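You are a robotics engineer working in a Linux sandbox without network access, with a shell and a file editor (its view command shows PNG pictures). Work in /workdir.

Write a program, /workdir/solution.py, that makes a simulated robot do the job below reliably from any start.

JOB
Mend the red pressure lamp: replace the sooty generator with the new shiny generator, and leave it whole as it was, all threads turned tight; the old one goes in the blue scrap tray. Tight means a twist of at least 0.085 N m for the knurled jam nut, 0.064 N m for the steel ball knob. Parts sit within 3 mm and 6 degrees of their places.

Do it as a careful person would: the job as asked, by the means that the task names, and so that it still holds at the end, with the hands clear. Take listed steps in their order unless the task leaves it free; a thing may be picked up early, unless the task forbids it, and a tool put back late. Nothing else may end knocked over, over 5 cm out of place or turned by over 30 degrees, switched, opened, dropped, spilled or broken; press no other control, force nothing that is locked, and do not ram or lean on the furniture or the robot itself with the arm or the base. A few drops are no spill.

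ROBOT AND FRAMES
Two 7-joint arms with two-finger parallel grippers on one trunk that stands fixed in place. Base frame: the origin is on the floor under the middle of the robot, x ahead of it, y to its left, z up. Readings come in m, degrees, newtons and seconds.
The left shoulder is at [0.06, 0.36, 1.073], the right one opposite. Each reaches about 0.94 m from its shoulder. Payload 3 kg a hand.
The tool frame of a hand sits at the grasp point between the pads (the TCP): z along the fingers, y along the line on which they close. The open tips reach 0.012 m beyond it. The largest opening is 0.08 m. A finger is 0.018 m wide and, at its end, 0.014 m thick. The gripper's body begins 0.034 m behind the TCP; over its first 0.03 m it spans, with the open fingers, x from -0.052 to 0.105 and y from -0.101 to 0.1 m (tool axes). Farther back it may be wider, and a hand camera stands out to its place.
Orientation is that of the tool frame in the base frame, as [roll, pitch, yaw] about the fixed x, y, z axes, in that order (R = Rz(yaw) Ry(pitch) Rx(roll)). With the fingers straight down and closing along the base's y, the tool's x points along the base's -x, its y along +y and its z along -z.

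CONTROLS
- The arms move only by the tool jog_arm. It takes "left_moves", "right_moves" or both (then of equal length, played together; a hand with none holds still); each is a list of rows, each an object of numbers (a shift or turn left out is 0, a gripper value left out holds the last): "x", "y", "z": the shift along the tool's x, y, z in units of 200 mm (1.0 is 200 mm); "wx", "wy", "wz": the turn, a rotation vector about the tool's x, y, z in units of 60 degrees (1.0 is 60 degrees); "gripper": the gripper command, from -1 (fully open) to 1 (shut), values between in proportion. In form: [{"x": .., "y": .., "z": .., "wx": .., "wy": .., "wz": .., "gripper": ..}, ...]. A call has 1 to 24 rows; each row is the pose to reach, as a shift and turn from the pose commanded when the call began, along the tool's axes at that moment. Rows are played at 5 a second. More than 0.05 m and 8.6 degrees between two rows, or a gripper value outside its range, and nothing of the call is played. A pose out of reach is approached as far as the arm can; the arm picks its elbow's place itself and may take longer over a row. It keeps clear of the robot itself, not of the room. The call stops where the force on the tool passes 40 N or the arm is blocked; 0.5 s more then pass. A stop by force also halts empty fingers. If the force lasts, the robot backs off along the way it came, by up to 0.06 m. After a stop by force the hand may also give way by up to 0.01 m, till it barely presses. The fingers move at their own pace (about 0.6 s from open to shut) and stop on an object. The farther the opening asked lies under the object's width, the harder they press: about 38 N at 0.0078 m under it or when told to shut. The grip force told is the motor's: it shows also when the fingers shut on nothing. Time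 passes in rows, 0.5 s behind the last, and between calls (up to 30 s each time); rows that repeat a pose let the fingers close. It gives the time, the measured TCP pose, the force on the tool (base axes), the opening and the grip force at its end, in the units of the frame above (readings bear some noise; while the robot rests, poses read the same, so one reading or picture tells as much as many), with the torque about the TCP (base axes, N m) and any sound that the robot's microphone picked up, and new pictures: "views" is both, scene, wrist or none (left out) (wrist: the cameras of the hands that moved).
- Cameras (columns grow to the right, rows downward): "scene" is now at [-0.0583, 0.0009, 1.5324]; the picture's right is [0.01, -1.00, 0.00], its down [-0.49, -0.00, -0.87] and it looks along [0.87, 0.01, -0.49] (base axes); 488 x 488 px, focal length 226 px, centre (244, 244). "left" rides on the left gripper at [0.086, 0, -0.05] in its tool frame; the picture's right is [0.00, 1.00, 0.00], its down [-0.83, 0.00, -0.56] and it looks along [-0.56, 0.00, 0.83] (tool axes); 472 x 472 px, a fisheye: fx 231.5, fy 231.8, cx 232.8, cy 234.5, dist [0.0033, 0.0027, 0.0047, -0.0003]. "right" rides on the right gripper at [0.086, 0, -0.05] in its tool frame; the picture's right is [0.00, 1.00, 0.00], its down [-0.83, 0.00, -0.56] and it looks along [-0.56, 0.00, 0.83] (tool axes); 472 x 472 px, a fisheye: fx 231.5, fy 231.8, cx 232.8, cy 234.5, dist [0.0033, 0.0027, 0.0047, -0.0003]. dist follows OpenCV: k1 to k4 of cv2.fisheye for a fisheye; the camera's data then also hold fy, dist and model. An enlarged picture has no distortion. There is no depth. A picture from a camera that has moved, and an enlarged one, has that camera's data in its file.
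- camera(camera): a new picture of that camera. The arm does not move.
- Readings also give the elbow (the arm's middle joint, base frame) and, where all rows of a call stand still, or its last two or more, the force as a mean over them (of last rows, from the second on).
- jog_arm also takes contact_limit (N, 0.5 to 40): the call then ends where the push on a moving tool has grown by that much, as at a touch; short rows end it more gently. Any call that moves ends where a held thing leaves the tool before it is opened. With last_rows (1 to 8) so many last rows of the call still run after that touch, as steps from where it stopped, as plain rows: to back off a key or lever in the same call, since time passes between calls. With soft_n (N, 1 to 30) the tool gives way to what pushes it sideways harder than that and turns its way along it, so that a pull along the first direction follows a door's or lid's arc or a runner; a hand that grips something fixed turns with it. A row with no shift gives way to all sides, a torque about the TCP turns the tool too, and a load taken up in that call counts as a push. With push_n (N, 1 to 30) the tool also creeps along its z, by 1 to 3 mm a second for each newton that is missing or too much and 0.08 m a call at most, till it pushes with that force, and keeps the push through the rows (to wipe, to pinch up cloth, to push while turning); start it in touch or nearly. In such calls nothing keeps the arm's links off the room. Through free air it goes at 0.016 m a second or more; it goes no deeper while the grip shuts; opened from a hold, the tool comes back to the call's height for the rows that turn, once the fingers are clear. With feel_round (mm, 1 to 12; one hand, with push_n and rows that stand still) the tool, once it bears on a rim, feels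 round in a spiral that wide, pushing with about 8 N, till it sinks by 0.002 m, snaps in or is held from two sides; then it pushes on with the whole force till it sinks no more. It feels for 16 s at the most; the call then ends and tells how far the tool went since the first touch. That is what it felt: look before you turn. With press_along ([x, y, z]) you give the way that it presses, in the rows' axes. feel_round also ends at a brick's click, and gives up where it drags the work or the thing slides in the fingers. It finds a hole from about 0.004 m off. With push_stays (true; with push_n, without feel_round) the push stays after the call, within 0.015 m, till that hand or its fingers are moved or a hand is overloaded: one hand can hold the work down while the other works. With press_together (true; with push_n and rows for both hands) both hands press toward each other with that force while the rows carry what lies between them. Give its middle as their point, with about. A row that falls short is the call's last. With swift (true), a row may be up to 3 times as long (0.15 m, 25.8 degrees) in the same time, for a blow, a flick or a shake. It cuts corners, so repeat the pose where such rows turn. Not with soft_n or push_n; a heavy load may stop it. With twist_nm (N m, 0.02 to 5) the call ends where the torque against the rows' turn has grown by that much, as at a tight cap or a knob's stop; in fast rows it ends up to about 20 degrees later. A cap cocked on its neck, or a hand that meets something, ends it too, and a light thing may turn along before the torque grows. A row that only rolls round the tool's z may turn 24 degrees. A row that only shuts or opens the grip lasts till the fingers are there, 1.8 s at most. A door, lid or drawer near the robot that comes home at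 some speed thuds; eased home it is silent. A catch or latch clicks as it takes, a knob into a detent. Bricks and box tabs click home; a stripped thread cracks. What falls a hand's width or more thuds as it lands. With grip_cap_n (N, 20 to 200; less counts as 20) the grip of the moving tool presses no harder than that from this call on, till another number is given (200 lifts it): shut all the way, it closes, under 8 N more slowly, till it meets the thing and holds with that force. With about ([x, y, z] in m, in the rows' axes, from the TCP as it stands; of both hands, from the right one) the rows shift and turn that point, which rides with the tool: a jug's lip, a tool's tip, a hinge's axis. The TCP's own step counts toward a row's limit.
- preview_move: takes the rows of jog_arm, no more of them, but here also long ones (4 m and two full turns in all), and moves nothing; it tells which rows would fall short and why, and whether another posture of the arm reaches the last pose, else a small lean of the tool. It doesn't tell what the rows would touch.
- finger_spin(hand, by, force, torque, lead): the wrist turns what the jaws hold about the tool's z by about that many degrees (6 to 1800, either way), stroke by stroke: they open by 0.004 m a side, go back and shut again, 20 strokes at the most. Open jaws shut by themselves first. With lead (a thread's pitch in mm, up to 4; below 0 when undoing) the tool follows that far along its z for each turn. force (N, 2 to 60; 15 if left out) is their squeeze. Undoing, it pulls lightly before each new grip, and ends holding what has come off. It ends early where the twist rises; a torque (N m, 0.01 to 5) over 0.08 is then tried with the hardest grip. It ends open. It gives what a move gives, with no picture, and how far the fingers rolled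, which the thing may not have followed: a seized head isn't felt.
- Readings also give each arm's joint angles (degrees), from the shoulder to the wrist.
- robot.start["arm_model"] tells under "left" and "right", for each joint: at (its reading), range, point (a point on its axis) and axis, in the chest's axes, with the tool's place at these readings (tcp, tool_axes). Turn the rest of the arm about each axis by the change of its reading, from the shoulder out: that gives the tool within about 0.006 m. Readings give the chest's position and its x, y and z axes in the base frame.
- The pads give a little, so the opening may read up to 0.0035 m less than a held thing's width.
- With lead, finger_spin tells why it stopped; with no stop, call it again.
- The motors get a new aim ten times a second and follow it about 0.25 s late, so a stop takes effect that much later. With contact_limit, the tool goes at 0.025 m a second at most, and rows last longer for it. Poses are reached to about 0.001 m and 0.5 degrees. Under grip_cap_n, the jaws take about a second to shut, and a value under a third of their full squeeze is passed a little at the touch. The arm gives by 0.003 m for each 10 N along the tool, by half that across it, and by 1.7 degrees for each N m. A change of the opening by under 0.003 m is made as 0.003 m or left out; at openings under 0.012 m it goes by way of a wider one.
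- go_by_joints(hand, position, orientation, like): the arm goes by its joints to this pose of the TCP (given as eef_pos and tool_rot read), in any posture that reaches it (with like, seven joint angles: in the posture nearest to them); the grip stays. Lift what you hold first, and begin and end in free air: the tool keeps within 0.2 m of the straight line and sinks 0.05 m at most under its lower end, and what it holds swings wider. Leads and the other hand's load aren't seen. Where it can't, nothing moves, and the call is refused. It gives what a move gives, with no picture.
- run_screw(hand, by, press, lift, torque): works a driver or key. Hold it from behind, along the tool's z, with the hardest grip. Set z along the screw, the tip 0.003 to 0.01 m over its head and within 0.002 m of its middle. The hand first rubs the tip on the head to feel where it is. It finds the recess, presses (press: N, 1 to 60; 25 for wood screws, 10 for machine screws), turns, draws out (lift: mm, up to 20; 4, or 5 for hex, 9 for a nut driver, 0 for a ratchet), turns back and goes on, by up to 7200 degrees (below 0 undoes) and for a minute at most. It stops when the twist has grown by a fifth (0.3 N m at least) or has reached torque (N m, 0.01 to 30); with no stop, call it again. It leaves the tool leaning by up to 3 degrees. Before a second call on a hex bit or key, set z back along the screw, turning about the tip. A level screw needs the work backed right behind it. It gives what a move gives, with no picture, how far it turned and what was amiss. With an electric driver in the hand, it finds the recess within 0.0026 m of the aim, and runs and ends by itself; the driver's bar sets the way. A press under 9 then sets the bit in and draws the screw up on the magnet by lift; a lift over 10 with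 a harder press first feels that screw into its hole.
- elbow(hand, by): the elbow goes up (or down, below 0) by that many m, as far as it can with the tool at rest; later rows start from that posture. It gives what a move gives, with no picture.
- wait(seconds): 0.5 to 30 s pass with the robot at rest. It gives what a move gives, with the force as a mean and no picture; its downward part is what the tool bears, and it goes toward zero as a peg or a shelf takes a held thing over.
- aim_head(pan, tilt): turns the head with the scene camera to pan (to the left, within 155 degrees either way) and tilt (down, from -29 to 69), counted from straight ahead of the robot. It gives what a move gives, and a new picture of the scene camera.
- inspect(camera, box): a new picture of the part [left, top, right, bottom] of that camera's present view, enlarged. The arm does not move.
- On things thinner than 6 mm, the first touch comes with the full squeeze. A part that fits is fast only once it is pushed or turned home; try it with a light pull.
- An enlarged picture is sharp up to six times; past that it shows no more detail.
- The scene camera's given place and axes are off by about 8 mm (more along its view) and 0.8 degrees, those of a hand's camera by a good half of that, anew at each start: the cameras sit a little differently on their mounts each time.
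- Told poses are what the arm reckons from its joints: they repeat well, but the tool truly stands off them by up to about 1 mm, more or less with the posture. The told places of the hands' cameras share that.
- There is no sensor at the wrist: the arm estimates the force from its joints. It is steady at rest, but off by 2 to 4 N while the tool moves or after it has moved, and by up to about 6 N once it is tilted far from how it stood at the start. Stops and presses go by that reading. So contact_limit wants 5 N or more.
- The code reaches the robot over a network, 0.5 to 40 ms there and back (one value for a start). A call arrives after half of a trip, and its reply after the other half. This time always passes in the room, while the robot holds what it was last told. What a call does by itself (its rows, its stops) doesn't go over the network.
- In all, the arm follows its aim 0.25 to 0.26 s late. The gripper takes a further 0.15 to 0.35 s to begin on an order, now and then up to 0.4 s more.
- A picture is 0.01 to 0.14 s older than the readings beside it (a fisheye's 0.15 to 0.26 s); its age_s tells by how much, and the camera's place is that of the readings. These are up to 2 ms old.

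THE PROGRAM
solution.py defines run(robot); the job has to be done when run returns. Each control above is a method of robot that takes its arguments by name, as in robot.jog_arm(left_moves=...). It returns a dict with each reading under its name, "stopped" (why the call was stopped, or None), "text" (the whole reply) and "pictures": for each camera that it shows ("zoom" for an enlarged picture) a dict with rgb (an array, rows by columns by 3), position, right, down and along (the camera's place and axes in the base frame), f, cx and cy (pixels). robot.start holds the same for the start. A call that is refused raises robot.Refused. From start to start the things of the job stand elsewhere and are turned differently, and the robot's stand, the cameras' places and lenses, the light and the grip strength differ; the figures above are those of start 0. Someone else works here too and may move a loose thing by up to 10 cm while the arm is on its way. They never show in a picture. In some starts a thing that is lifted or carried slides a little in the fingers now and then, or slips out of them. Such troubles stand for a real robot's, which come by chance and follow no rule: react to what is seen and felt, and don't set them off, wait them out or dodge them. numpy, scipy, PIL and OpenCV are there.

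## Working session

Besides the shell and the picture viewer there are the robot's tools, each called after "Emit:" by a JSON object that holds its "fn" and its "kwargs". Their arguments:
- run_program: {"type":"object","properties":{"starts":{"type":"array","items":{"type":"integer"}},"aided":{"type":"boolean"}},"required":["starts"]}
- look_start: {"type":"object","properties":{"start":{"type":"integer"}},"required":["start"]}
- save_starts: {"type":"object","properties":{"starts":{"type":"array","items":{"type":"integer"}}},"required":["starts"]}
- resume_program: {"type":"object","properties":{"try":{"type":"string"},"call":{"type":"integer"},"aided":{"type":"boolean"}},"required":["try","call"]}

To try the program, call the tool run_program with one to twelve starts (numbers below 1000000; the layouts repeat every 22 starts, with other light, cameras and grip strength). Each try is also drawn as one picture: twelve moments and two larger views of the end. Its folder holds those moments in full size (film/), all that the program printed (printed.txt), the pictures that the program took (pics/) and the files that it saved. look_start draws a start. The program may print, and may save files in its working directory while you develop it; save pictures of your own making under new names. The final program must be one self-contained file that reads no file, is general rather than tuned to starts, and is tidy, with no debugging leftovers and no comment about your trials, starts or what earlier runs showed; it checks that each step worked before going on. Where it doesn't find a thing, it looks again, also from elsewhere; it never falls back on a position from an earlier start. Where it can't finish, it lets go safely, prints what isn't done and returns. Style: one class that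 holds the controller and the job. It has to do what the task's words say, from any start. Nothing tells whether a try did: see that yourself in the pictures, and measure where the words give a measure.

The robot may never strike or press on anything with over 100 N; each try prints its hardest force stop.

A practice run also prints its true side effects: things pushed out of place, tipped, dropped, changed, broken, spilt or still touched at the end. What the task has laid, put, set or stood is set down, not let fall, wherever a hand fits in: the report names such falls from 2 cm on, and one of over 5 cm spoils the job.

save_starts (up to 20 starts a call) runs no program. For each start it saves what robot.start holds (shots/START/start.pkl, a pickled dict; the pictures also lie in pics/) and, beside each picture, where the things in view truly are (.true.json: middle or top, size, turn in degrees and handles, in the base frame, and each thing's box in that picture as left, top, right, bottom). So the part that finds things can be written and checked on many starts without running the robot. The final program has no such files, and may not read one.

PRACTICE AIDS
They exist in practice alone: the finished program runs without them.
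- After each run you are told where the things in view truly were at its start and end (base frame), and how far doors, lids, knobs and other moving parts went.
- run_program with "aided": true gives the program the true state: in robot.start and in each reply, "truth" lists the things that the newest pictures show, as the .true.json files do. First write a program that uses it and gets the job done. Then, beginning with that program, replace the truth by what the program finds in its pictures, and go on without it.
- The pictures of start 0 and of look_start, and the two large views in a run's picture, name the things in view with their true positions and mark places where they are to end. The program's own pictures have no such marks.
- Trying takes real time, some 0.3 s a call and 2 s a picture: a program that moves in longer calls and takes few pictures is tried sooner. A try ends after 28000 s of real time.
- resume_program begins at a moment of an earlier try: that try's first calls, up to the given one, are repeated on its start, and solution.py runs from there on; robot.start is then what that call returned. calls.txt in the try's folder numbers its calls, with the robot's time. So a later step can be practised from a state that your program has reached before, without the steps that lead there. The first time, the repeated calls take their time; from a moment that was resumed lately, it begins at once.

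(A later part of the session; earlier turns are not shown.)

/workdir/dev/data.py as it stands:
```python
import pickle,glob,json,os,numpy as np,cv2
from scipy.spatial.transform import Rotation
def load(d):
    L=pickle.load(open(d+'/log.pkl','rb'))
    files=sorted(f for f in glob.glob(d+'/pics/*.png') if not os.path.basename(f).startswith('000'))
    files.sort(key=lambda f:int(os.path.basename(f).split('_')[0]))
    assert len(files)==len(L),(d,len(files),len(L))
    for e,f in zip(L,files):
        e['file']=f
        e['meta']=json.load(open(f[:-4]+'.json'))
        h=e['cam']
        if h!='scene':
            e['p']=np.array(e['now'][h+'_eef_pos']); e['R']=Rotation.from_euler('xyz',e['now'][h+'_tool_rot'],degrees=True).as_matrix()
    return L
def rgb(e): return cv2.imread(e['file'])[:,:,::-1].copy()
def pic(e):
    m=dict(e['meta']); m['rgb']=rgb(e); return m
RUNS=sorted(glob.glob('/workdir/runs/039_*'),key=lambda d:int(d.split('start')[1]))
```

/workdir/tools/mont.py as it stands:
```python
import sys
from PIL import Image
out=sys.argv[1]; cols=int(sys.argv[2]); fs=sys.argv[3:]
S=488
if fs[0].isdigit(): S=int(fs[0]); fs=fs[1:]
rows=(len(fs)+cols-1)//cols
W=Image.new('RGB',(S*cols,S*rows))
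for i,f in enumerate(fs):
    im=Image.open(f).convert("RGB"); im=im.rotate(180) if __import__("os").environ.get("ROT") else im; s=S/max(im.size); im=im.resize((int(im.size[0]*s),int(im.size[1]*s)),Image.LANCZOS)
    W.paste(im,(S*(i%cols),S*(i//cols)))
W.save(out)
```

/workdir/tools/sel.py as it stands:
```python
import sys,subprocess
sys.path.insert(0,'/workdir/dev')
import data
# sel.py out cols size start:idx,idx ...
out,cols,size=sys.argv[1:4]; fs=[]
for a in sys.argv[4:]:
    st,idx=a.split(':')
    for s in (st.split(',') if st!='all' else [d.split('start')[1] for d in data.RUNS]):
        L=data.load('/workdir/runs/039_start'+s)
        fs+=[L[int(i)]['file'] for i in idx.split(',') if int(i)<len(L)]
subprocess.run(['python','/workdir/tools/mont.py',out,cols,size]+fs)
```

View /workdir/pics/m1.png

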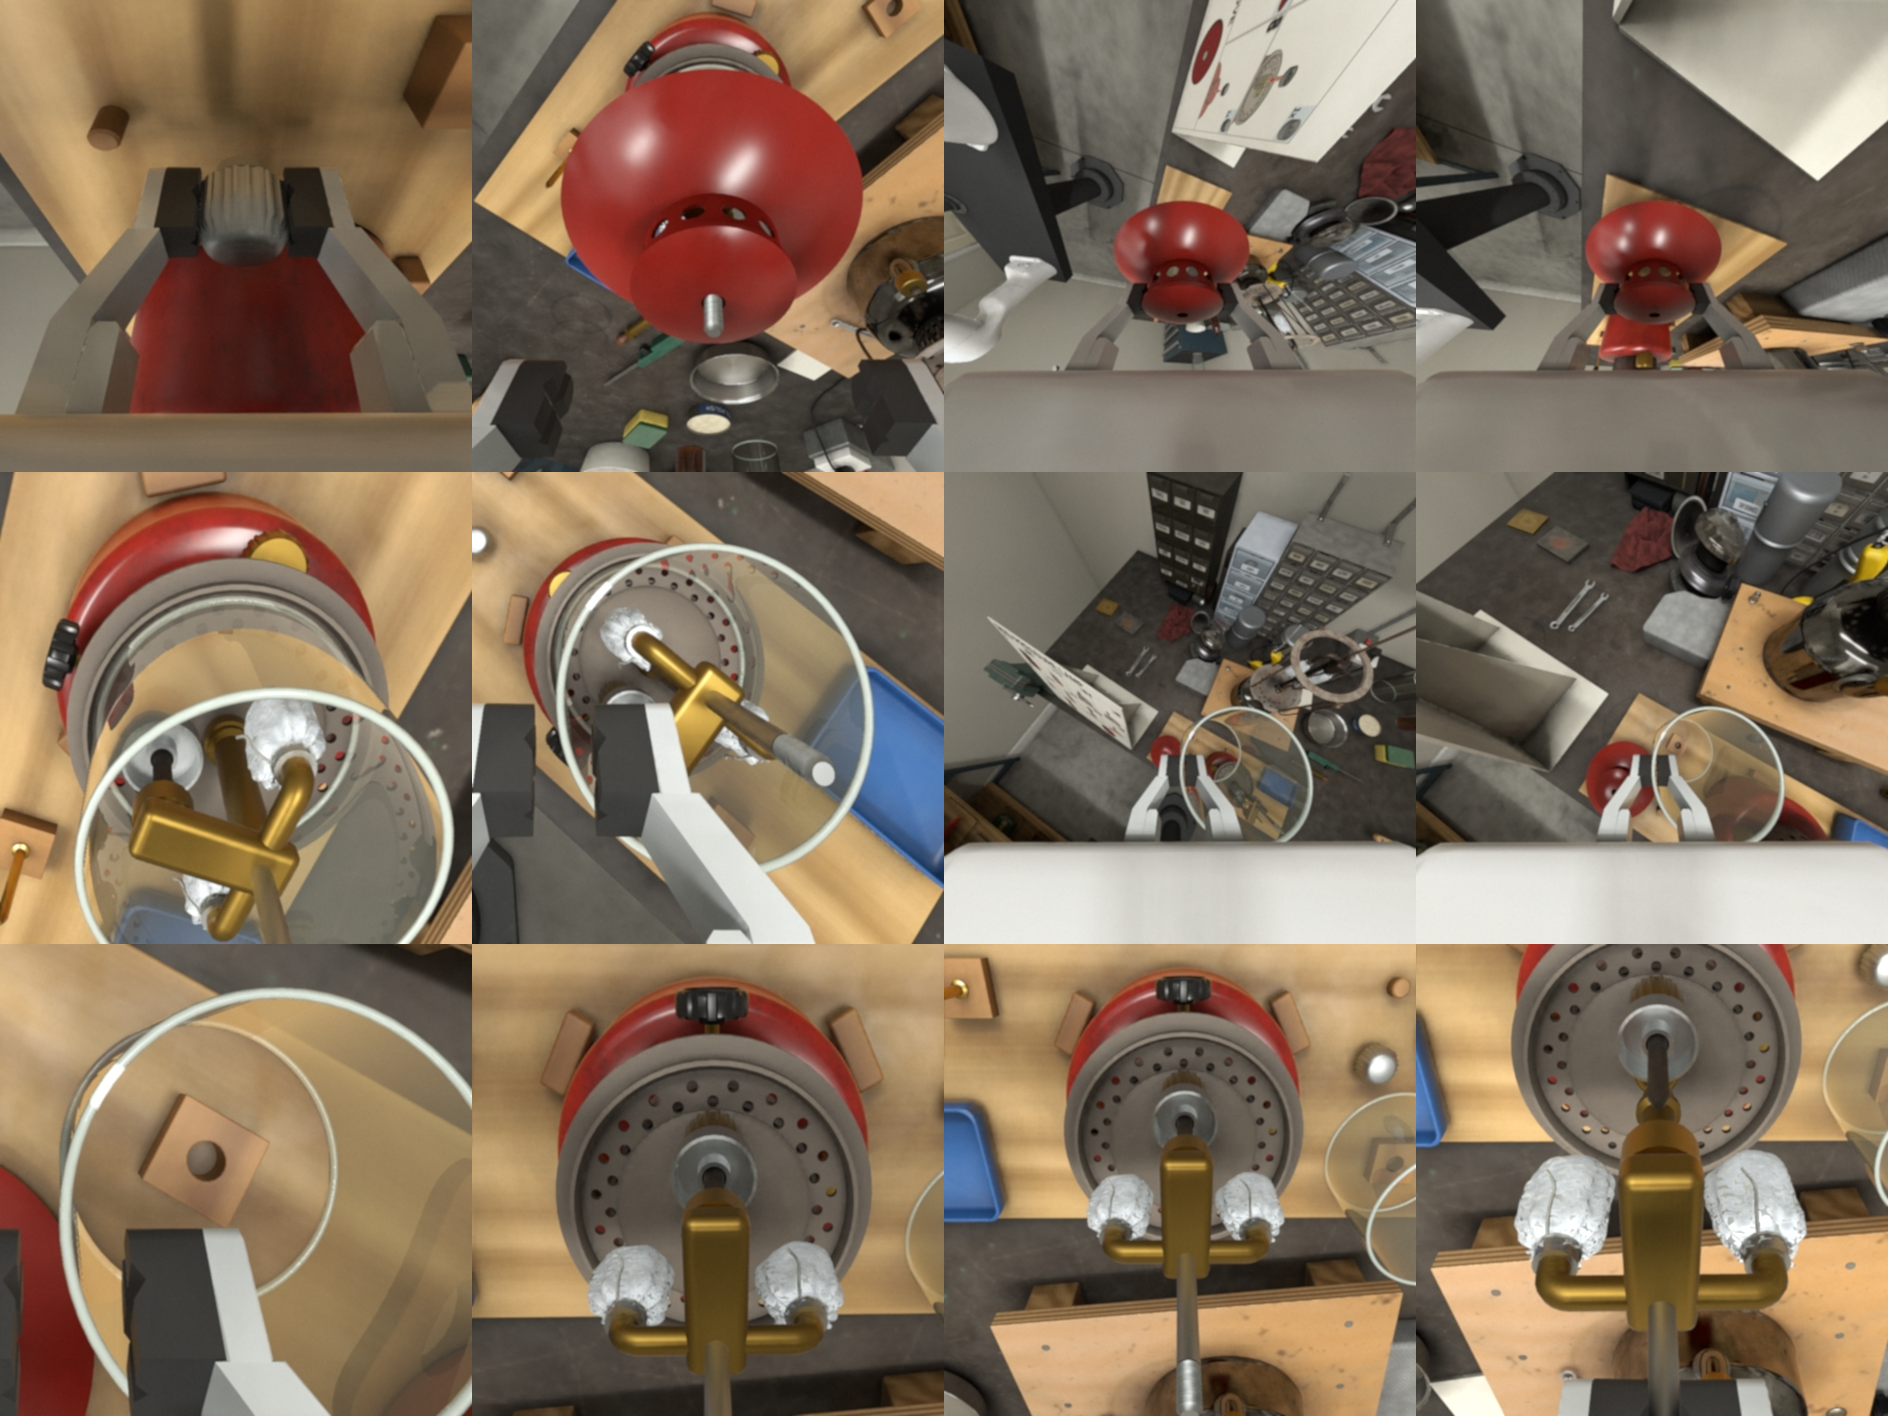

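View /workdir/pics/m2.png

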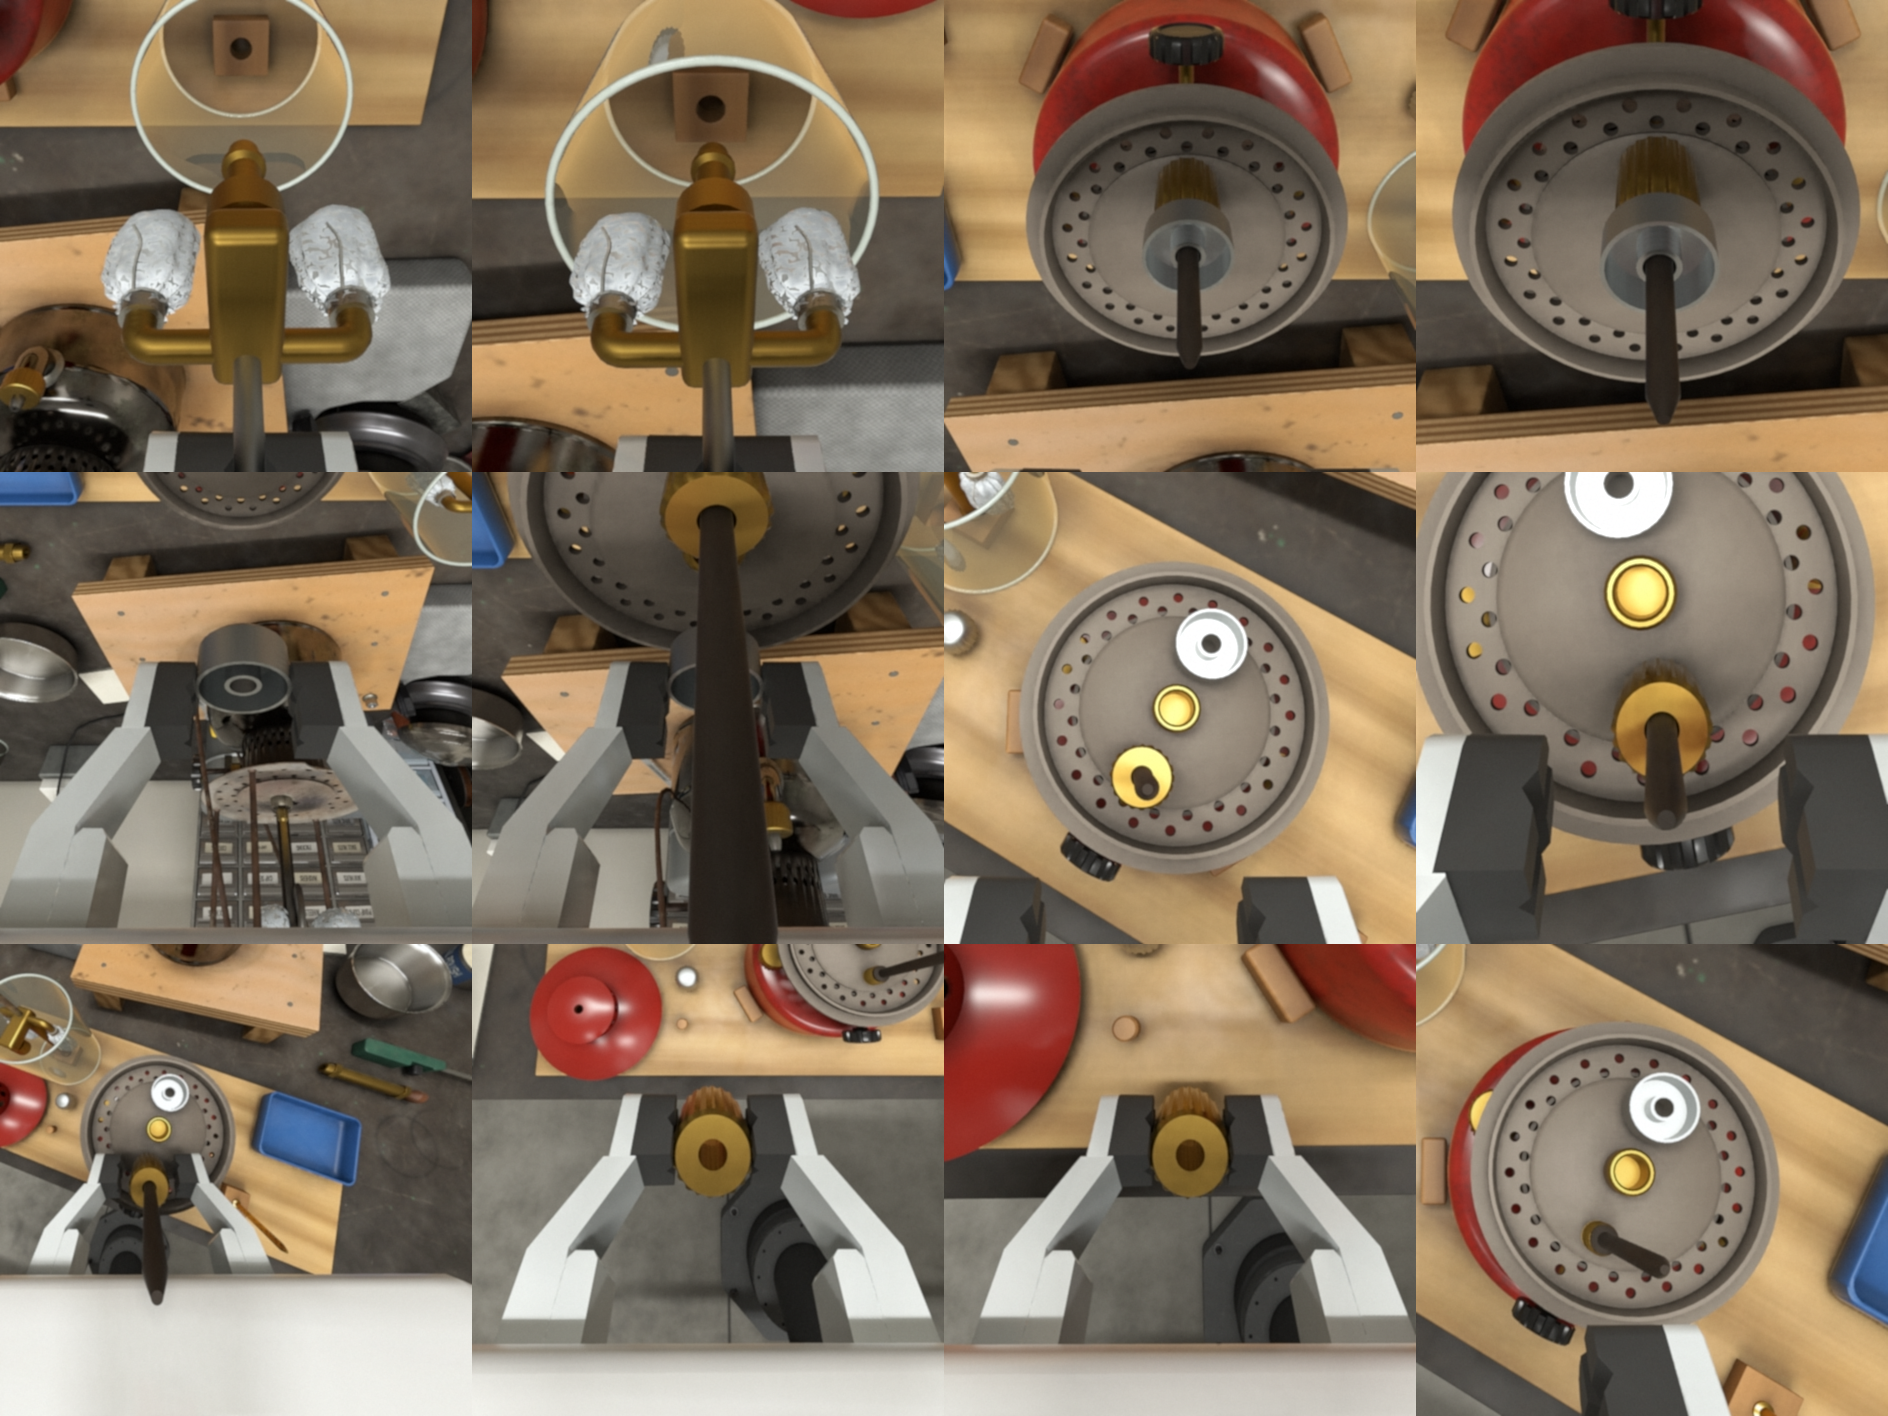

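```bash
cd /workdir; python tools/sel.py pics/m1.png 4 472 0:43,44,45,47,48,51,52,53,54,56,58,59;  python tools/sel.py pics/m2.png 4 472 0:61,62,64,66,68,70,72,77,82,84,85,86
```

```text
(no output)
```

View /workdir/pics/m1.png

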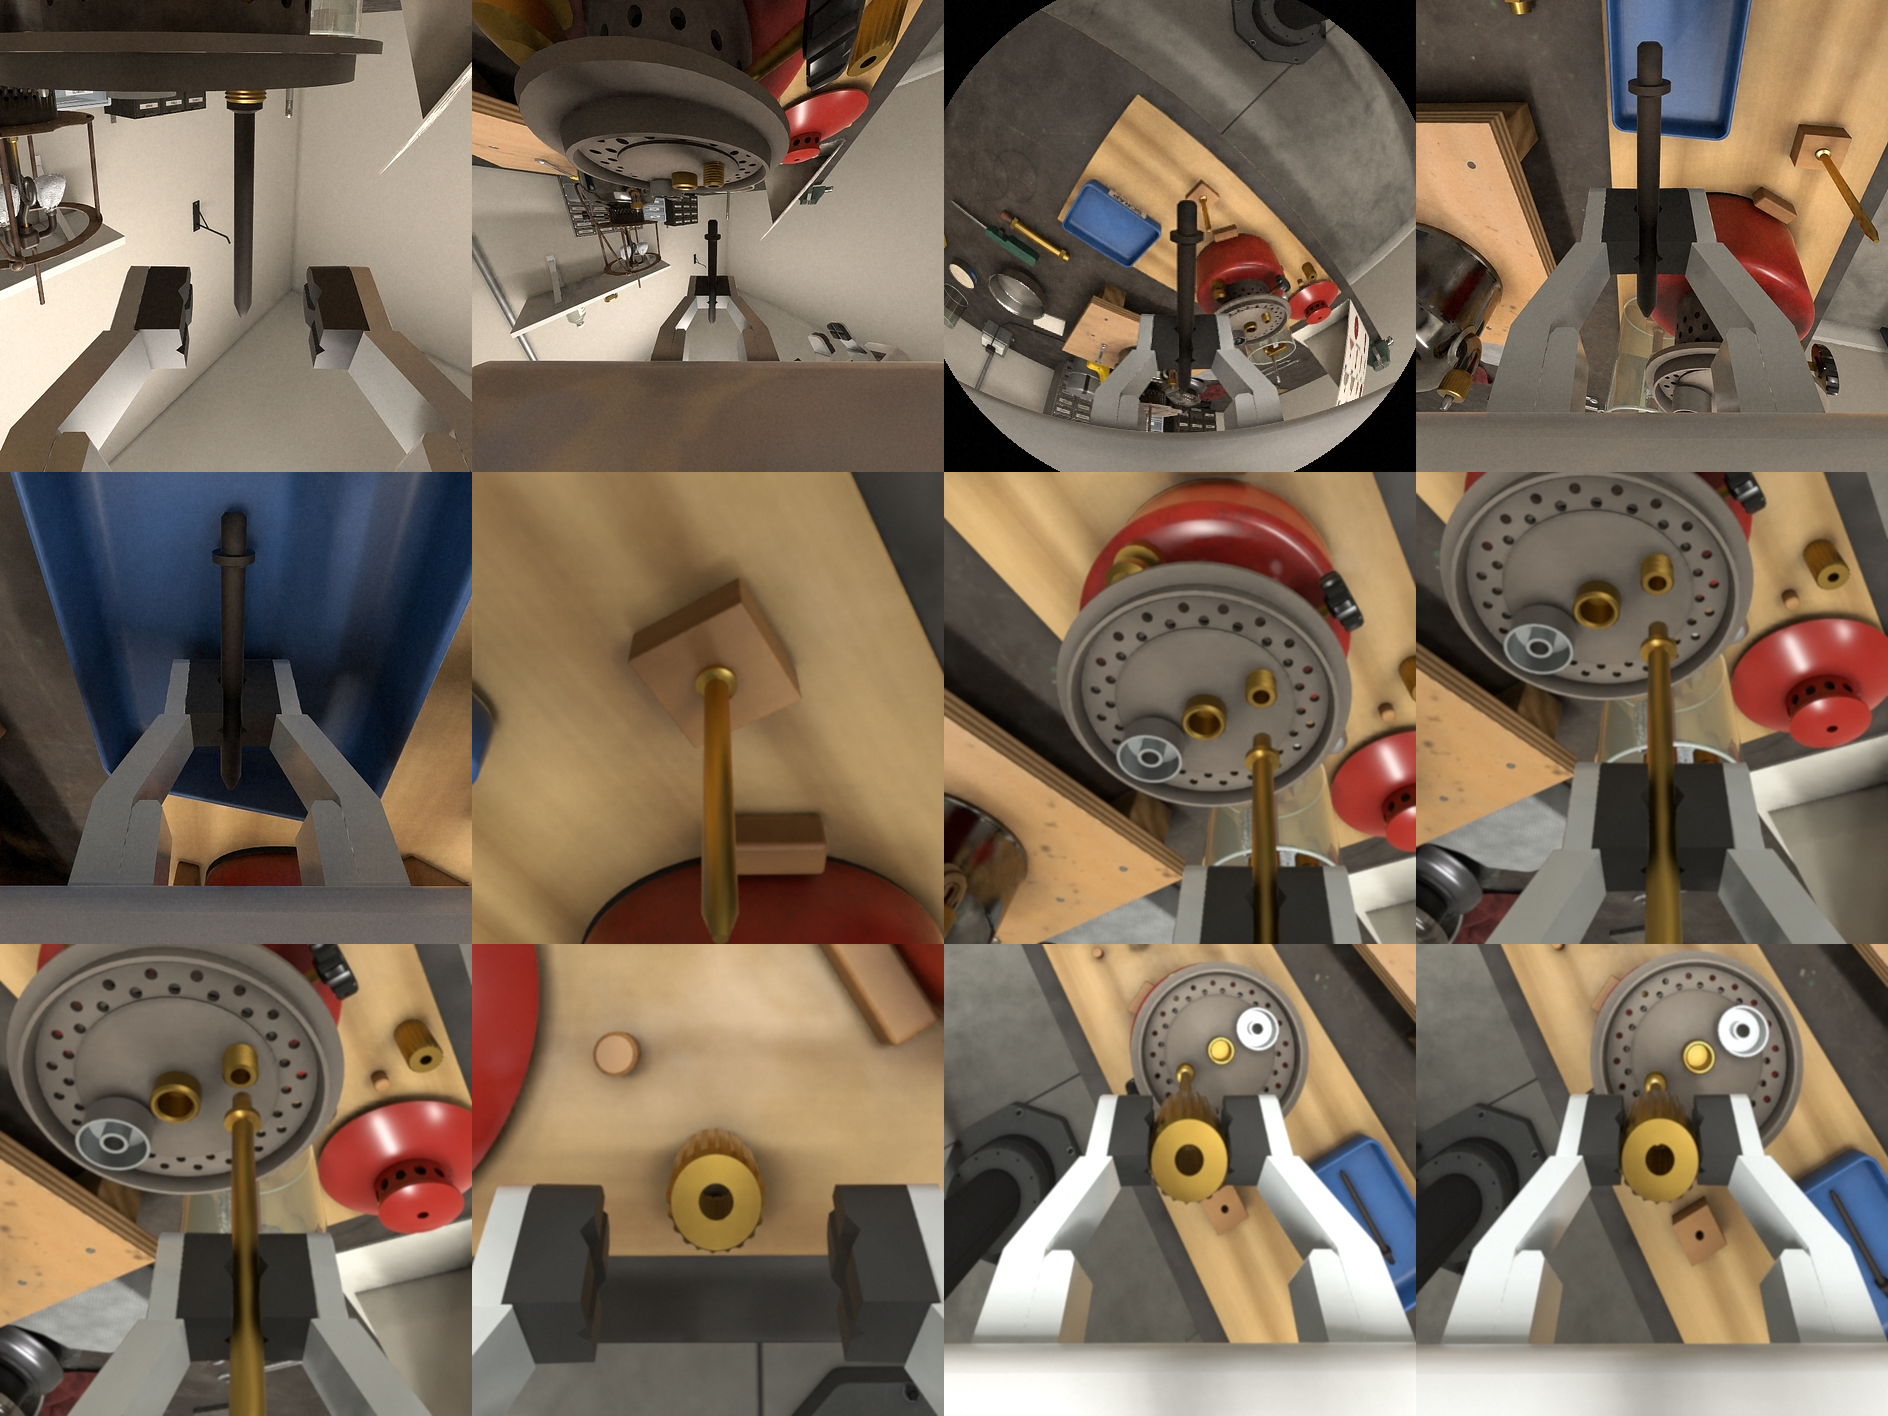

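View /workdir/pics/m2.png

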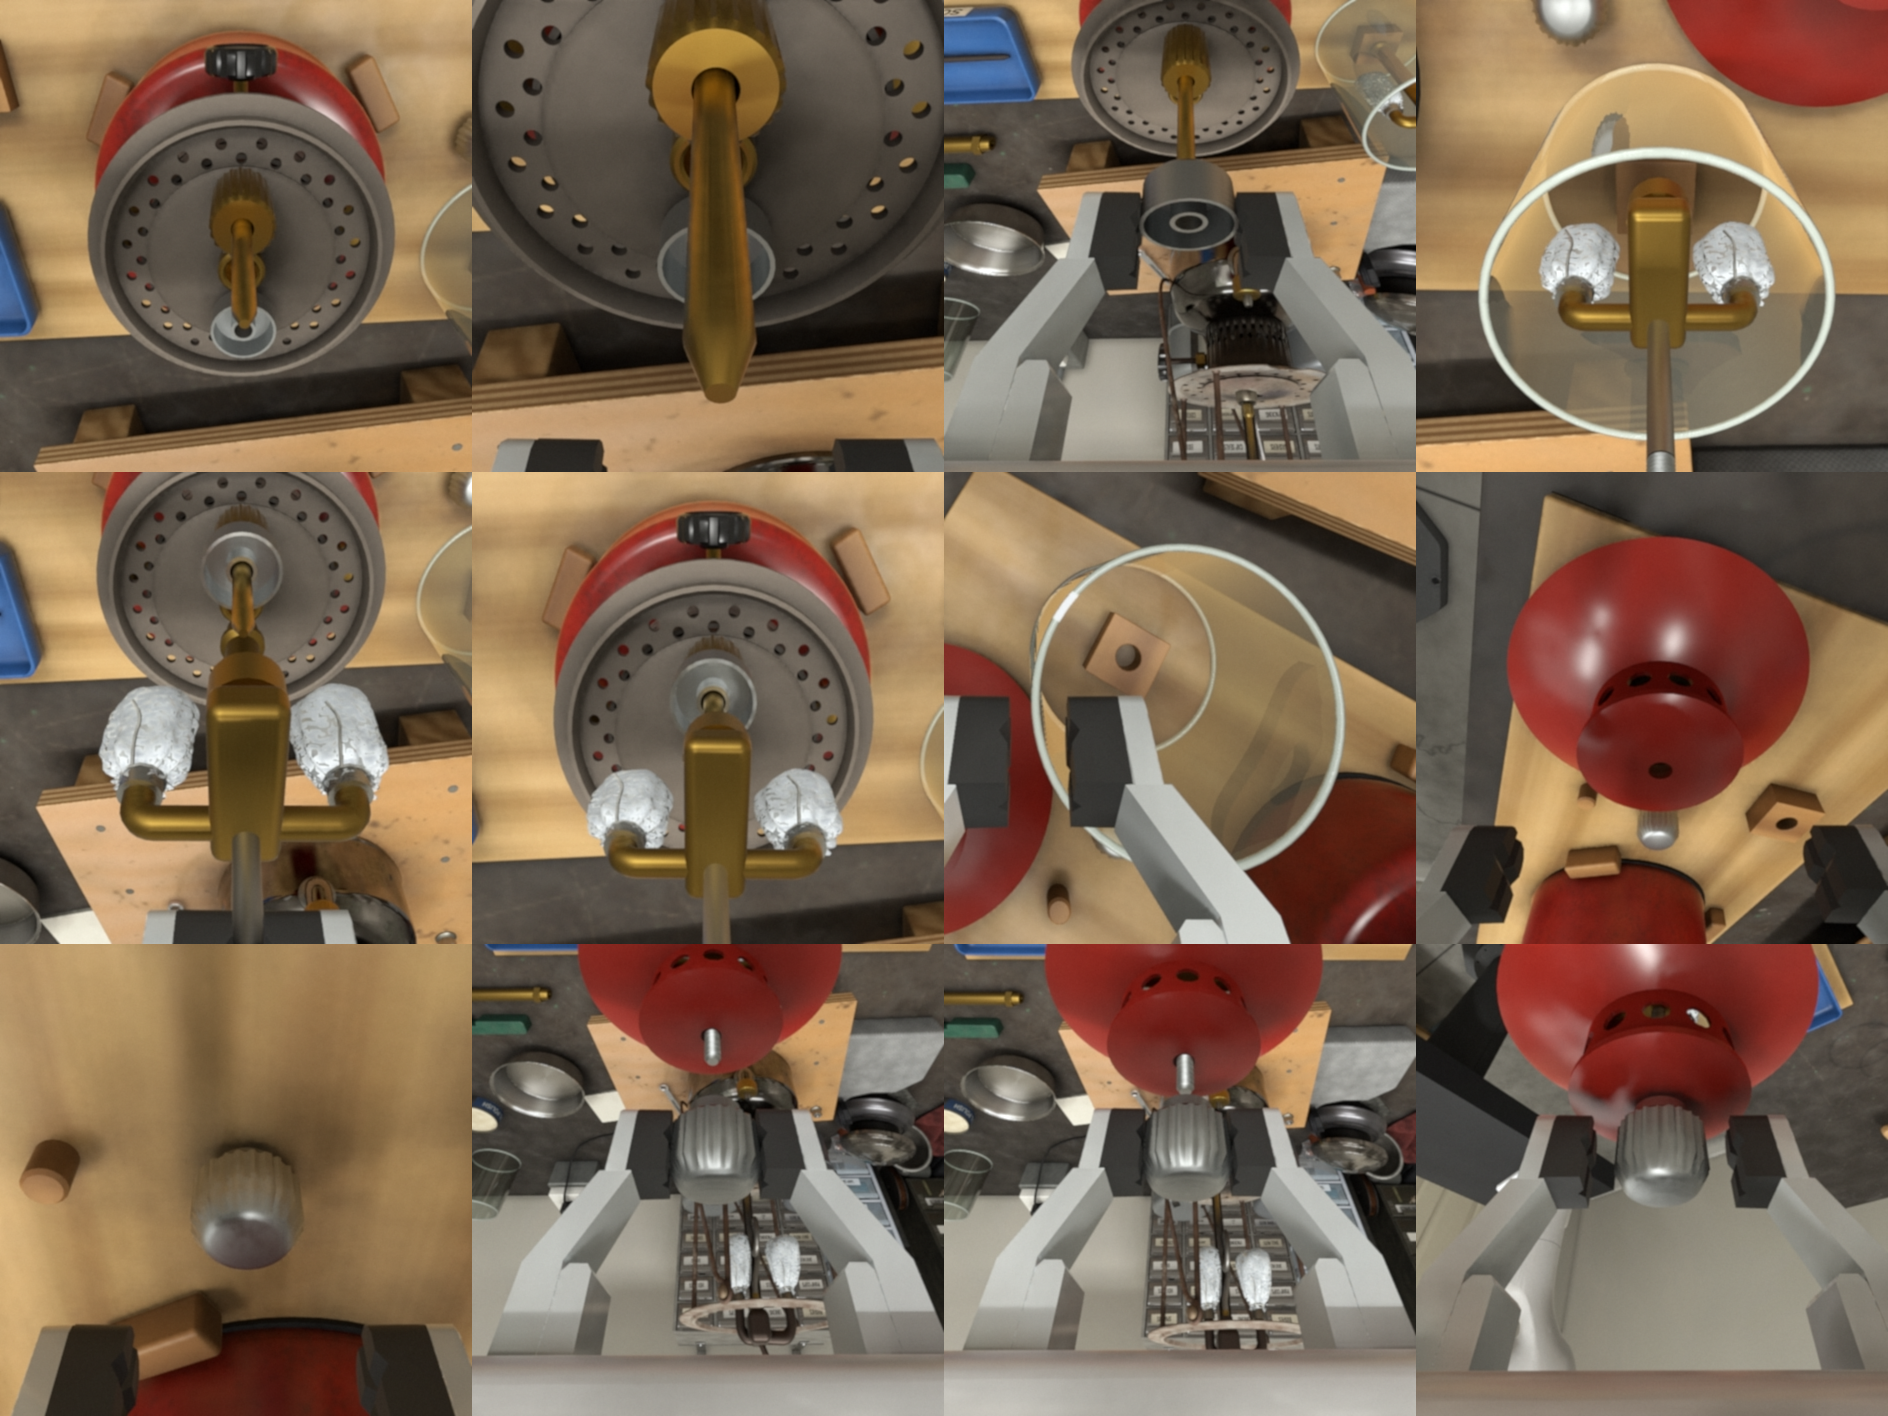

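```bash
cd /workdir; python tools/sel.py pics/m1.png 6 310 all:0 all:16 all:42
```

```text
(no output)
```

View /workdir/pics/m1.png

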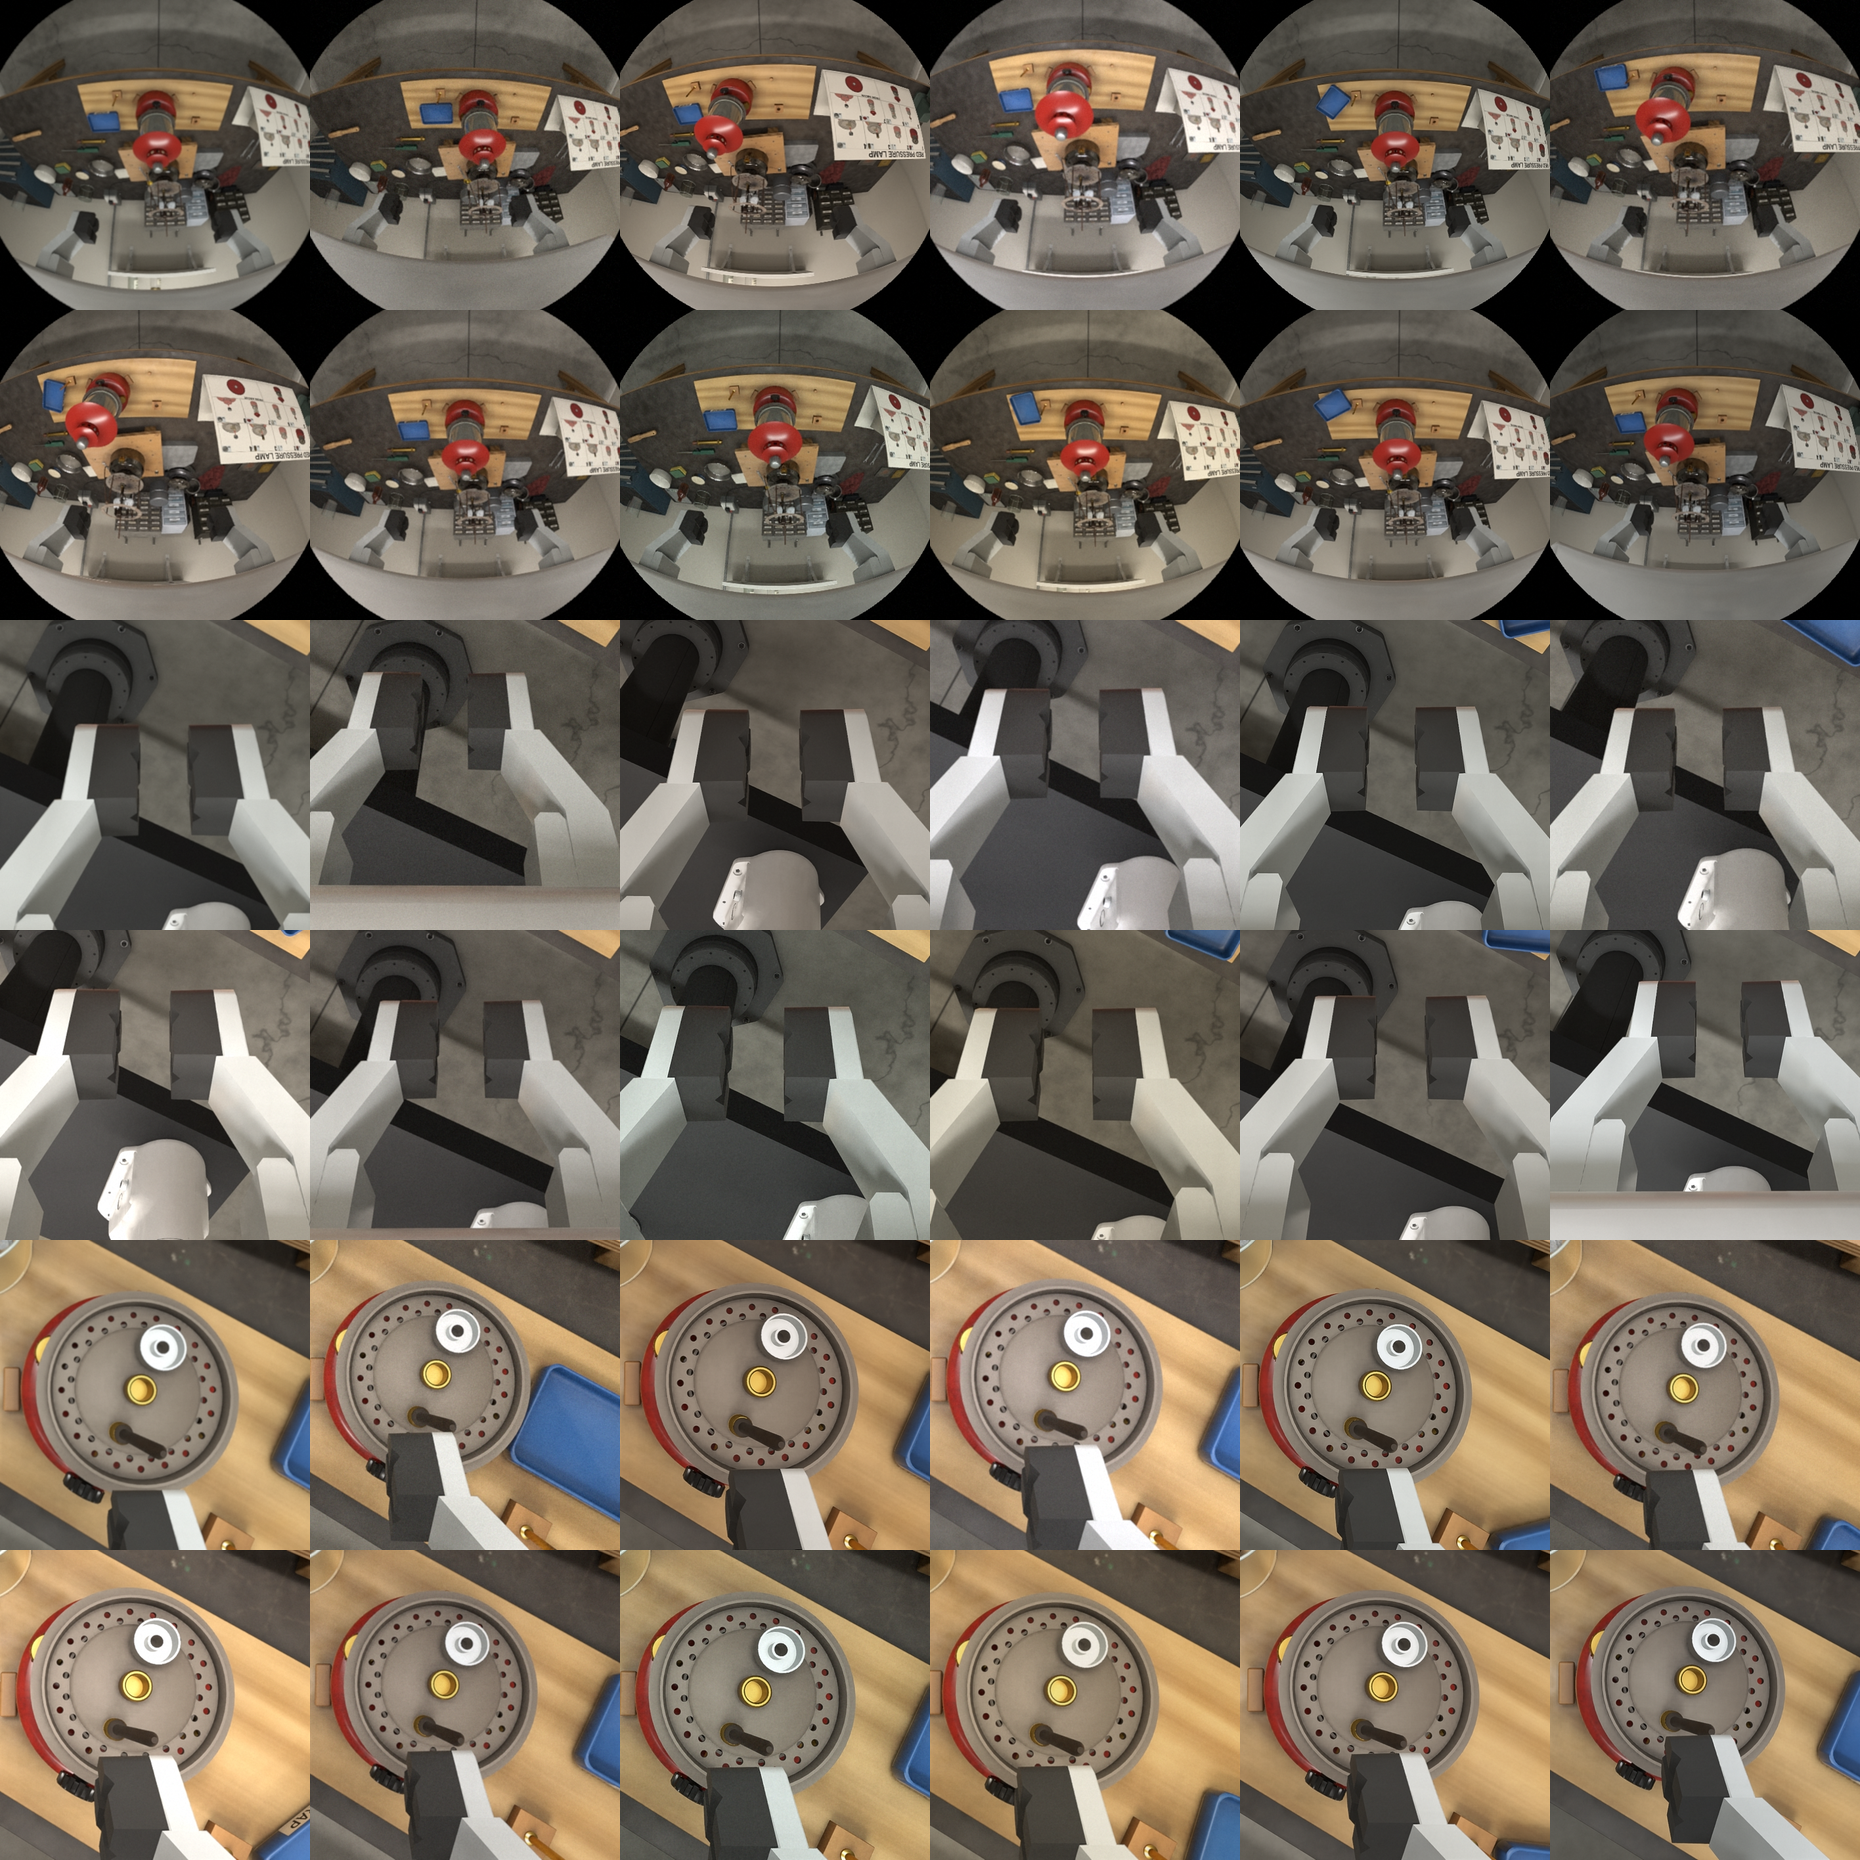

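```bash
cd /workdir; cd dev; python -c "
import data,numpy as np
for s in (10,0,8):
    L=data.load('/workdir/runs/039_start%d'%s)
    print(s,' '.join('%d:%d/%d'%(i,e['now']['left_joint angles'][2],e['now']['left_joint angles'][5]) for i,e in enumerate(L) if e['cam']=='left' and e['tag']!='calibfull'))
for d in data.RUNS:
    L=data.load(d); e=L[0]; m=e['meta']
    print(d[-7:],np.round(e['R'].T@(np.array(m['position'])-e['p']),4),np.round(e['R'].T@m['along'],3),m['f'],m['cx'],m['cy'],m['dist'], L[0]['T']['red lamp fount']['centre'])
T=data.load(data.RUNS[1])[-1]['T']
for k,v in T.items(): print(k,{a:b for a,b in v.items() if a in('centre','size','yaw','foot_top_z','top')})
"; python -c "
import pickle
s=pickle.load(open('/workdir/shots/0/start.pkl','rb'))
print(s.keys()); m=s['arm_model']; print(m['left'])"
```

```text
10 0:13/76 1:10/80 3:16/52 5:17/79 7:26/81 9:24/19 11:37/88 13:42/69 15:42/69 16:42/69 17:21/79 18:9/75 19:7/41 20:9/77 21:4/76 22:3/41 23:13/80 24:13/51 25:3/36 26:-3/19 27:-2/20 28:2/79 29:2/77 30:2/74 31:-1/77 32:-1/66 33:3/67 34:3/65 35:2/72 36:2/61 37:13/43 38:7/1 39:-21/22 40:-27/3 41:-5/8 42:-21/41 50:-37/70 51:-33/56 52:-38/64 53:-38/64 54:-38/63 55:-32/7 56:-9/6 57:-17/67 58:-17/67 59:-17/65 60:-27/38 61:-34/72 62:-31/67 63:-34/67 64:-35/64 65:-37/76 66:-35/67 67:-34/75 68:-34/75 69:-34/74 70:-32/82 71:-28/33 72:-37/10 73:-16/51 74:-16/51 75:-16/40 76:-28/76 77:-26/45 78:-24/78 79:-23/82 80:-23/75 81:-24/77 82:-20/45 83:-18/40
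0 0:12/76 1:8/87 3:15/56 5:16/85 7:27/89 9:32/21 11:28/89 13:38/73 15:38/73 16:38/73 17:18/86 18:11/80 19:9/47 20:8/84 21:7/80 22:6/46 23:13/85 24:11/52 25:6/39 26:-4/20 27:-3/21 28:0/87 29:0/84 30:0/80 31:-2/87 32:-2/72 33:1/72 34:1/70 35:0/79 36:0/69 37:11/43 38:12/4 39:0/27 40:-1/1 41:8/7 42:2/41 50:-13/74 51:-12/59 52:-15/68 53:-15/68 54:-15/66 55:-2/4 56:5/5 57:1/73 58:1/73 59:1/70 60:4/42 61:-3/76 62:-2/72 63:-2/72 64:-2/68 65:-5/83 66:-5/72 67:-1/80 68:-1/80 69:-1/79 70:-1/88 71:5/35 72:-3/20 73:12/57 74:12/57 75:10/48 76:4/79 77:3/48 78:6/82 79:8/90 80:8/82 81:11/82 82:10/49 83:2/86 84:2/86 85:2/83 86:18/81
8 0:10/76 1:14/82 3:19/58 5:21/81 7:31/84 9:33/33 11:33/104 13:45/80 15:45/80 16:45/80 17:25/82 18:12/75 19:10/41 20:12/79 21:7/74 22:6/39 23:16/81 24:16/65 25:7/48 26:4/33 27:4/33 28:4/81 29:4/79 30:5/76 31:1/74 32:1/63 33:6/69 34:6/67 35:5/73 36:5/63 37:18/59 38:14/16 39:10/42 40:6/16 41:8/20 42:16/56 50:-2/73 51:-1/59 52:-4/65 53:-4/65 54:-4/63 55:5/18 56:9/20 57:15/88 58:15/88 59:15/85 60:14/57 61:6/73 62:6/67 63:7/68 64:7/64 65:1/71 66:1/62 67:7/76 68:7/76 69:7/75 70:7/83 71:12/48 72:6/34 73:18/62 74:18/62 75:17/52 76:7/74 77:7/41 78:13/78 79:15/84 80:15/77 81:15/76 82:13/43 83:10/81 84:10/81 85:10/79 86:23/76
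dict_keys(['stopped', 'text', 'time_s', 'left_eef_pos', 'left_tool_rot', 'left_ft_force', 'left_moment', 'left_opening', 'left_gripper_force', 'left_joint angles', 'left_elbow', 'right_eef_pos', 'right_tool_rot', 'right_ft_force', 'right_moment', 'right_opening', 'right_gripper_force', 'right_joint angles', 'right_elbow', 'chest position', 'chest axes', 'head pan, tilt', 'pictures', 'arm_model'])
{'at': [3.54, -8.55, -1.17, 85.2, -0.17, 103.37, 2.34], 'range': [[-164.0, 164.0], [-99.0, 99.0], [-164.0, 164.0], [6.0, 174.0], [-164.0, 164.0], [-33.0, 179.0], [-209.0, 119.0]], 'point': [[0.06, 0.36, 0.0], [0.06, 0.36, 0.0], [0.0131, 0.3629, 0.3125], [0.0946, 0.3595, 0.3247], [0.449, 0.3453, 0.4937], [0.449, 0.3453, 0.4937], [0.5368, 0.3417, 0.3866]], 'axis': [[0.0, 0.0, -1.0], [0.0618, 0.9981, 0.0], [0.1483, -0.0092, -0.9889], [0.0415, 0.9991, -0.003], [-0.9722, 0.0397, -0.2308], [0.0408, 0.9992, -0.0001], [0.0005, 0.0001, 1.0]], 'slides': [False, False, False, False, False, False, False], 'tcp': [0.5368, 0.3417, 0.2866], 'tool_axes': [[-1.0, -0.0001, 0.0005], [-0.0001, 1.0, -0.0001], [-0.0005, -0.0001, -1.0]]}Traceback (most recent call last):
  File "<string>", line 8, in <module>
    print(d[-7:],np.round(e['R'].T@(np.array(m['position'])-e['p']),4),np.round(e['R'].T@m['along'],3),m['f'],m['cx'],m['cy'],m['dist'], L[0]['T']['red lamp fount']['centre'])
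                                                                                                                                         ~~~~~~~~~^^^^^^^^^^^^^^^^^^
KeyError: 'red lamp fount'
```

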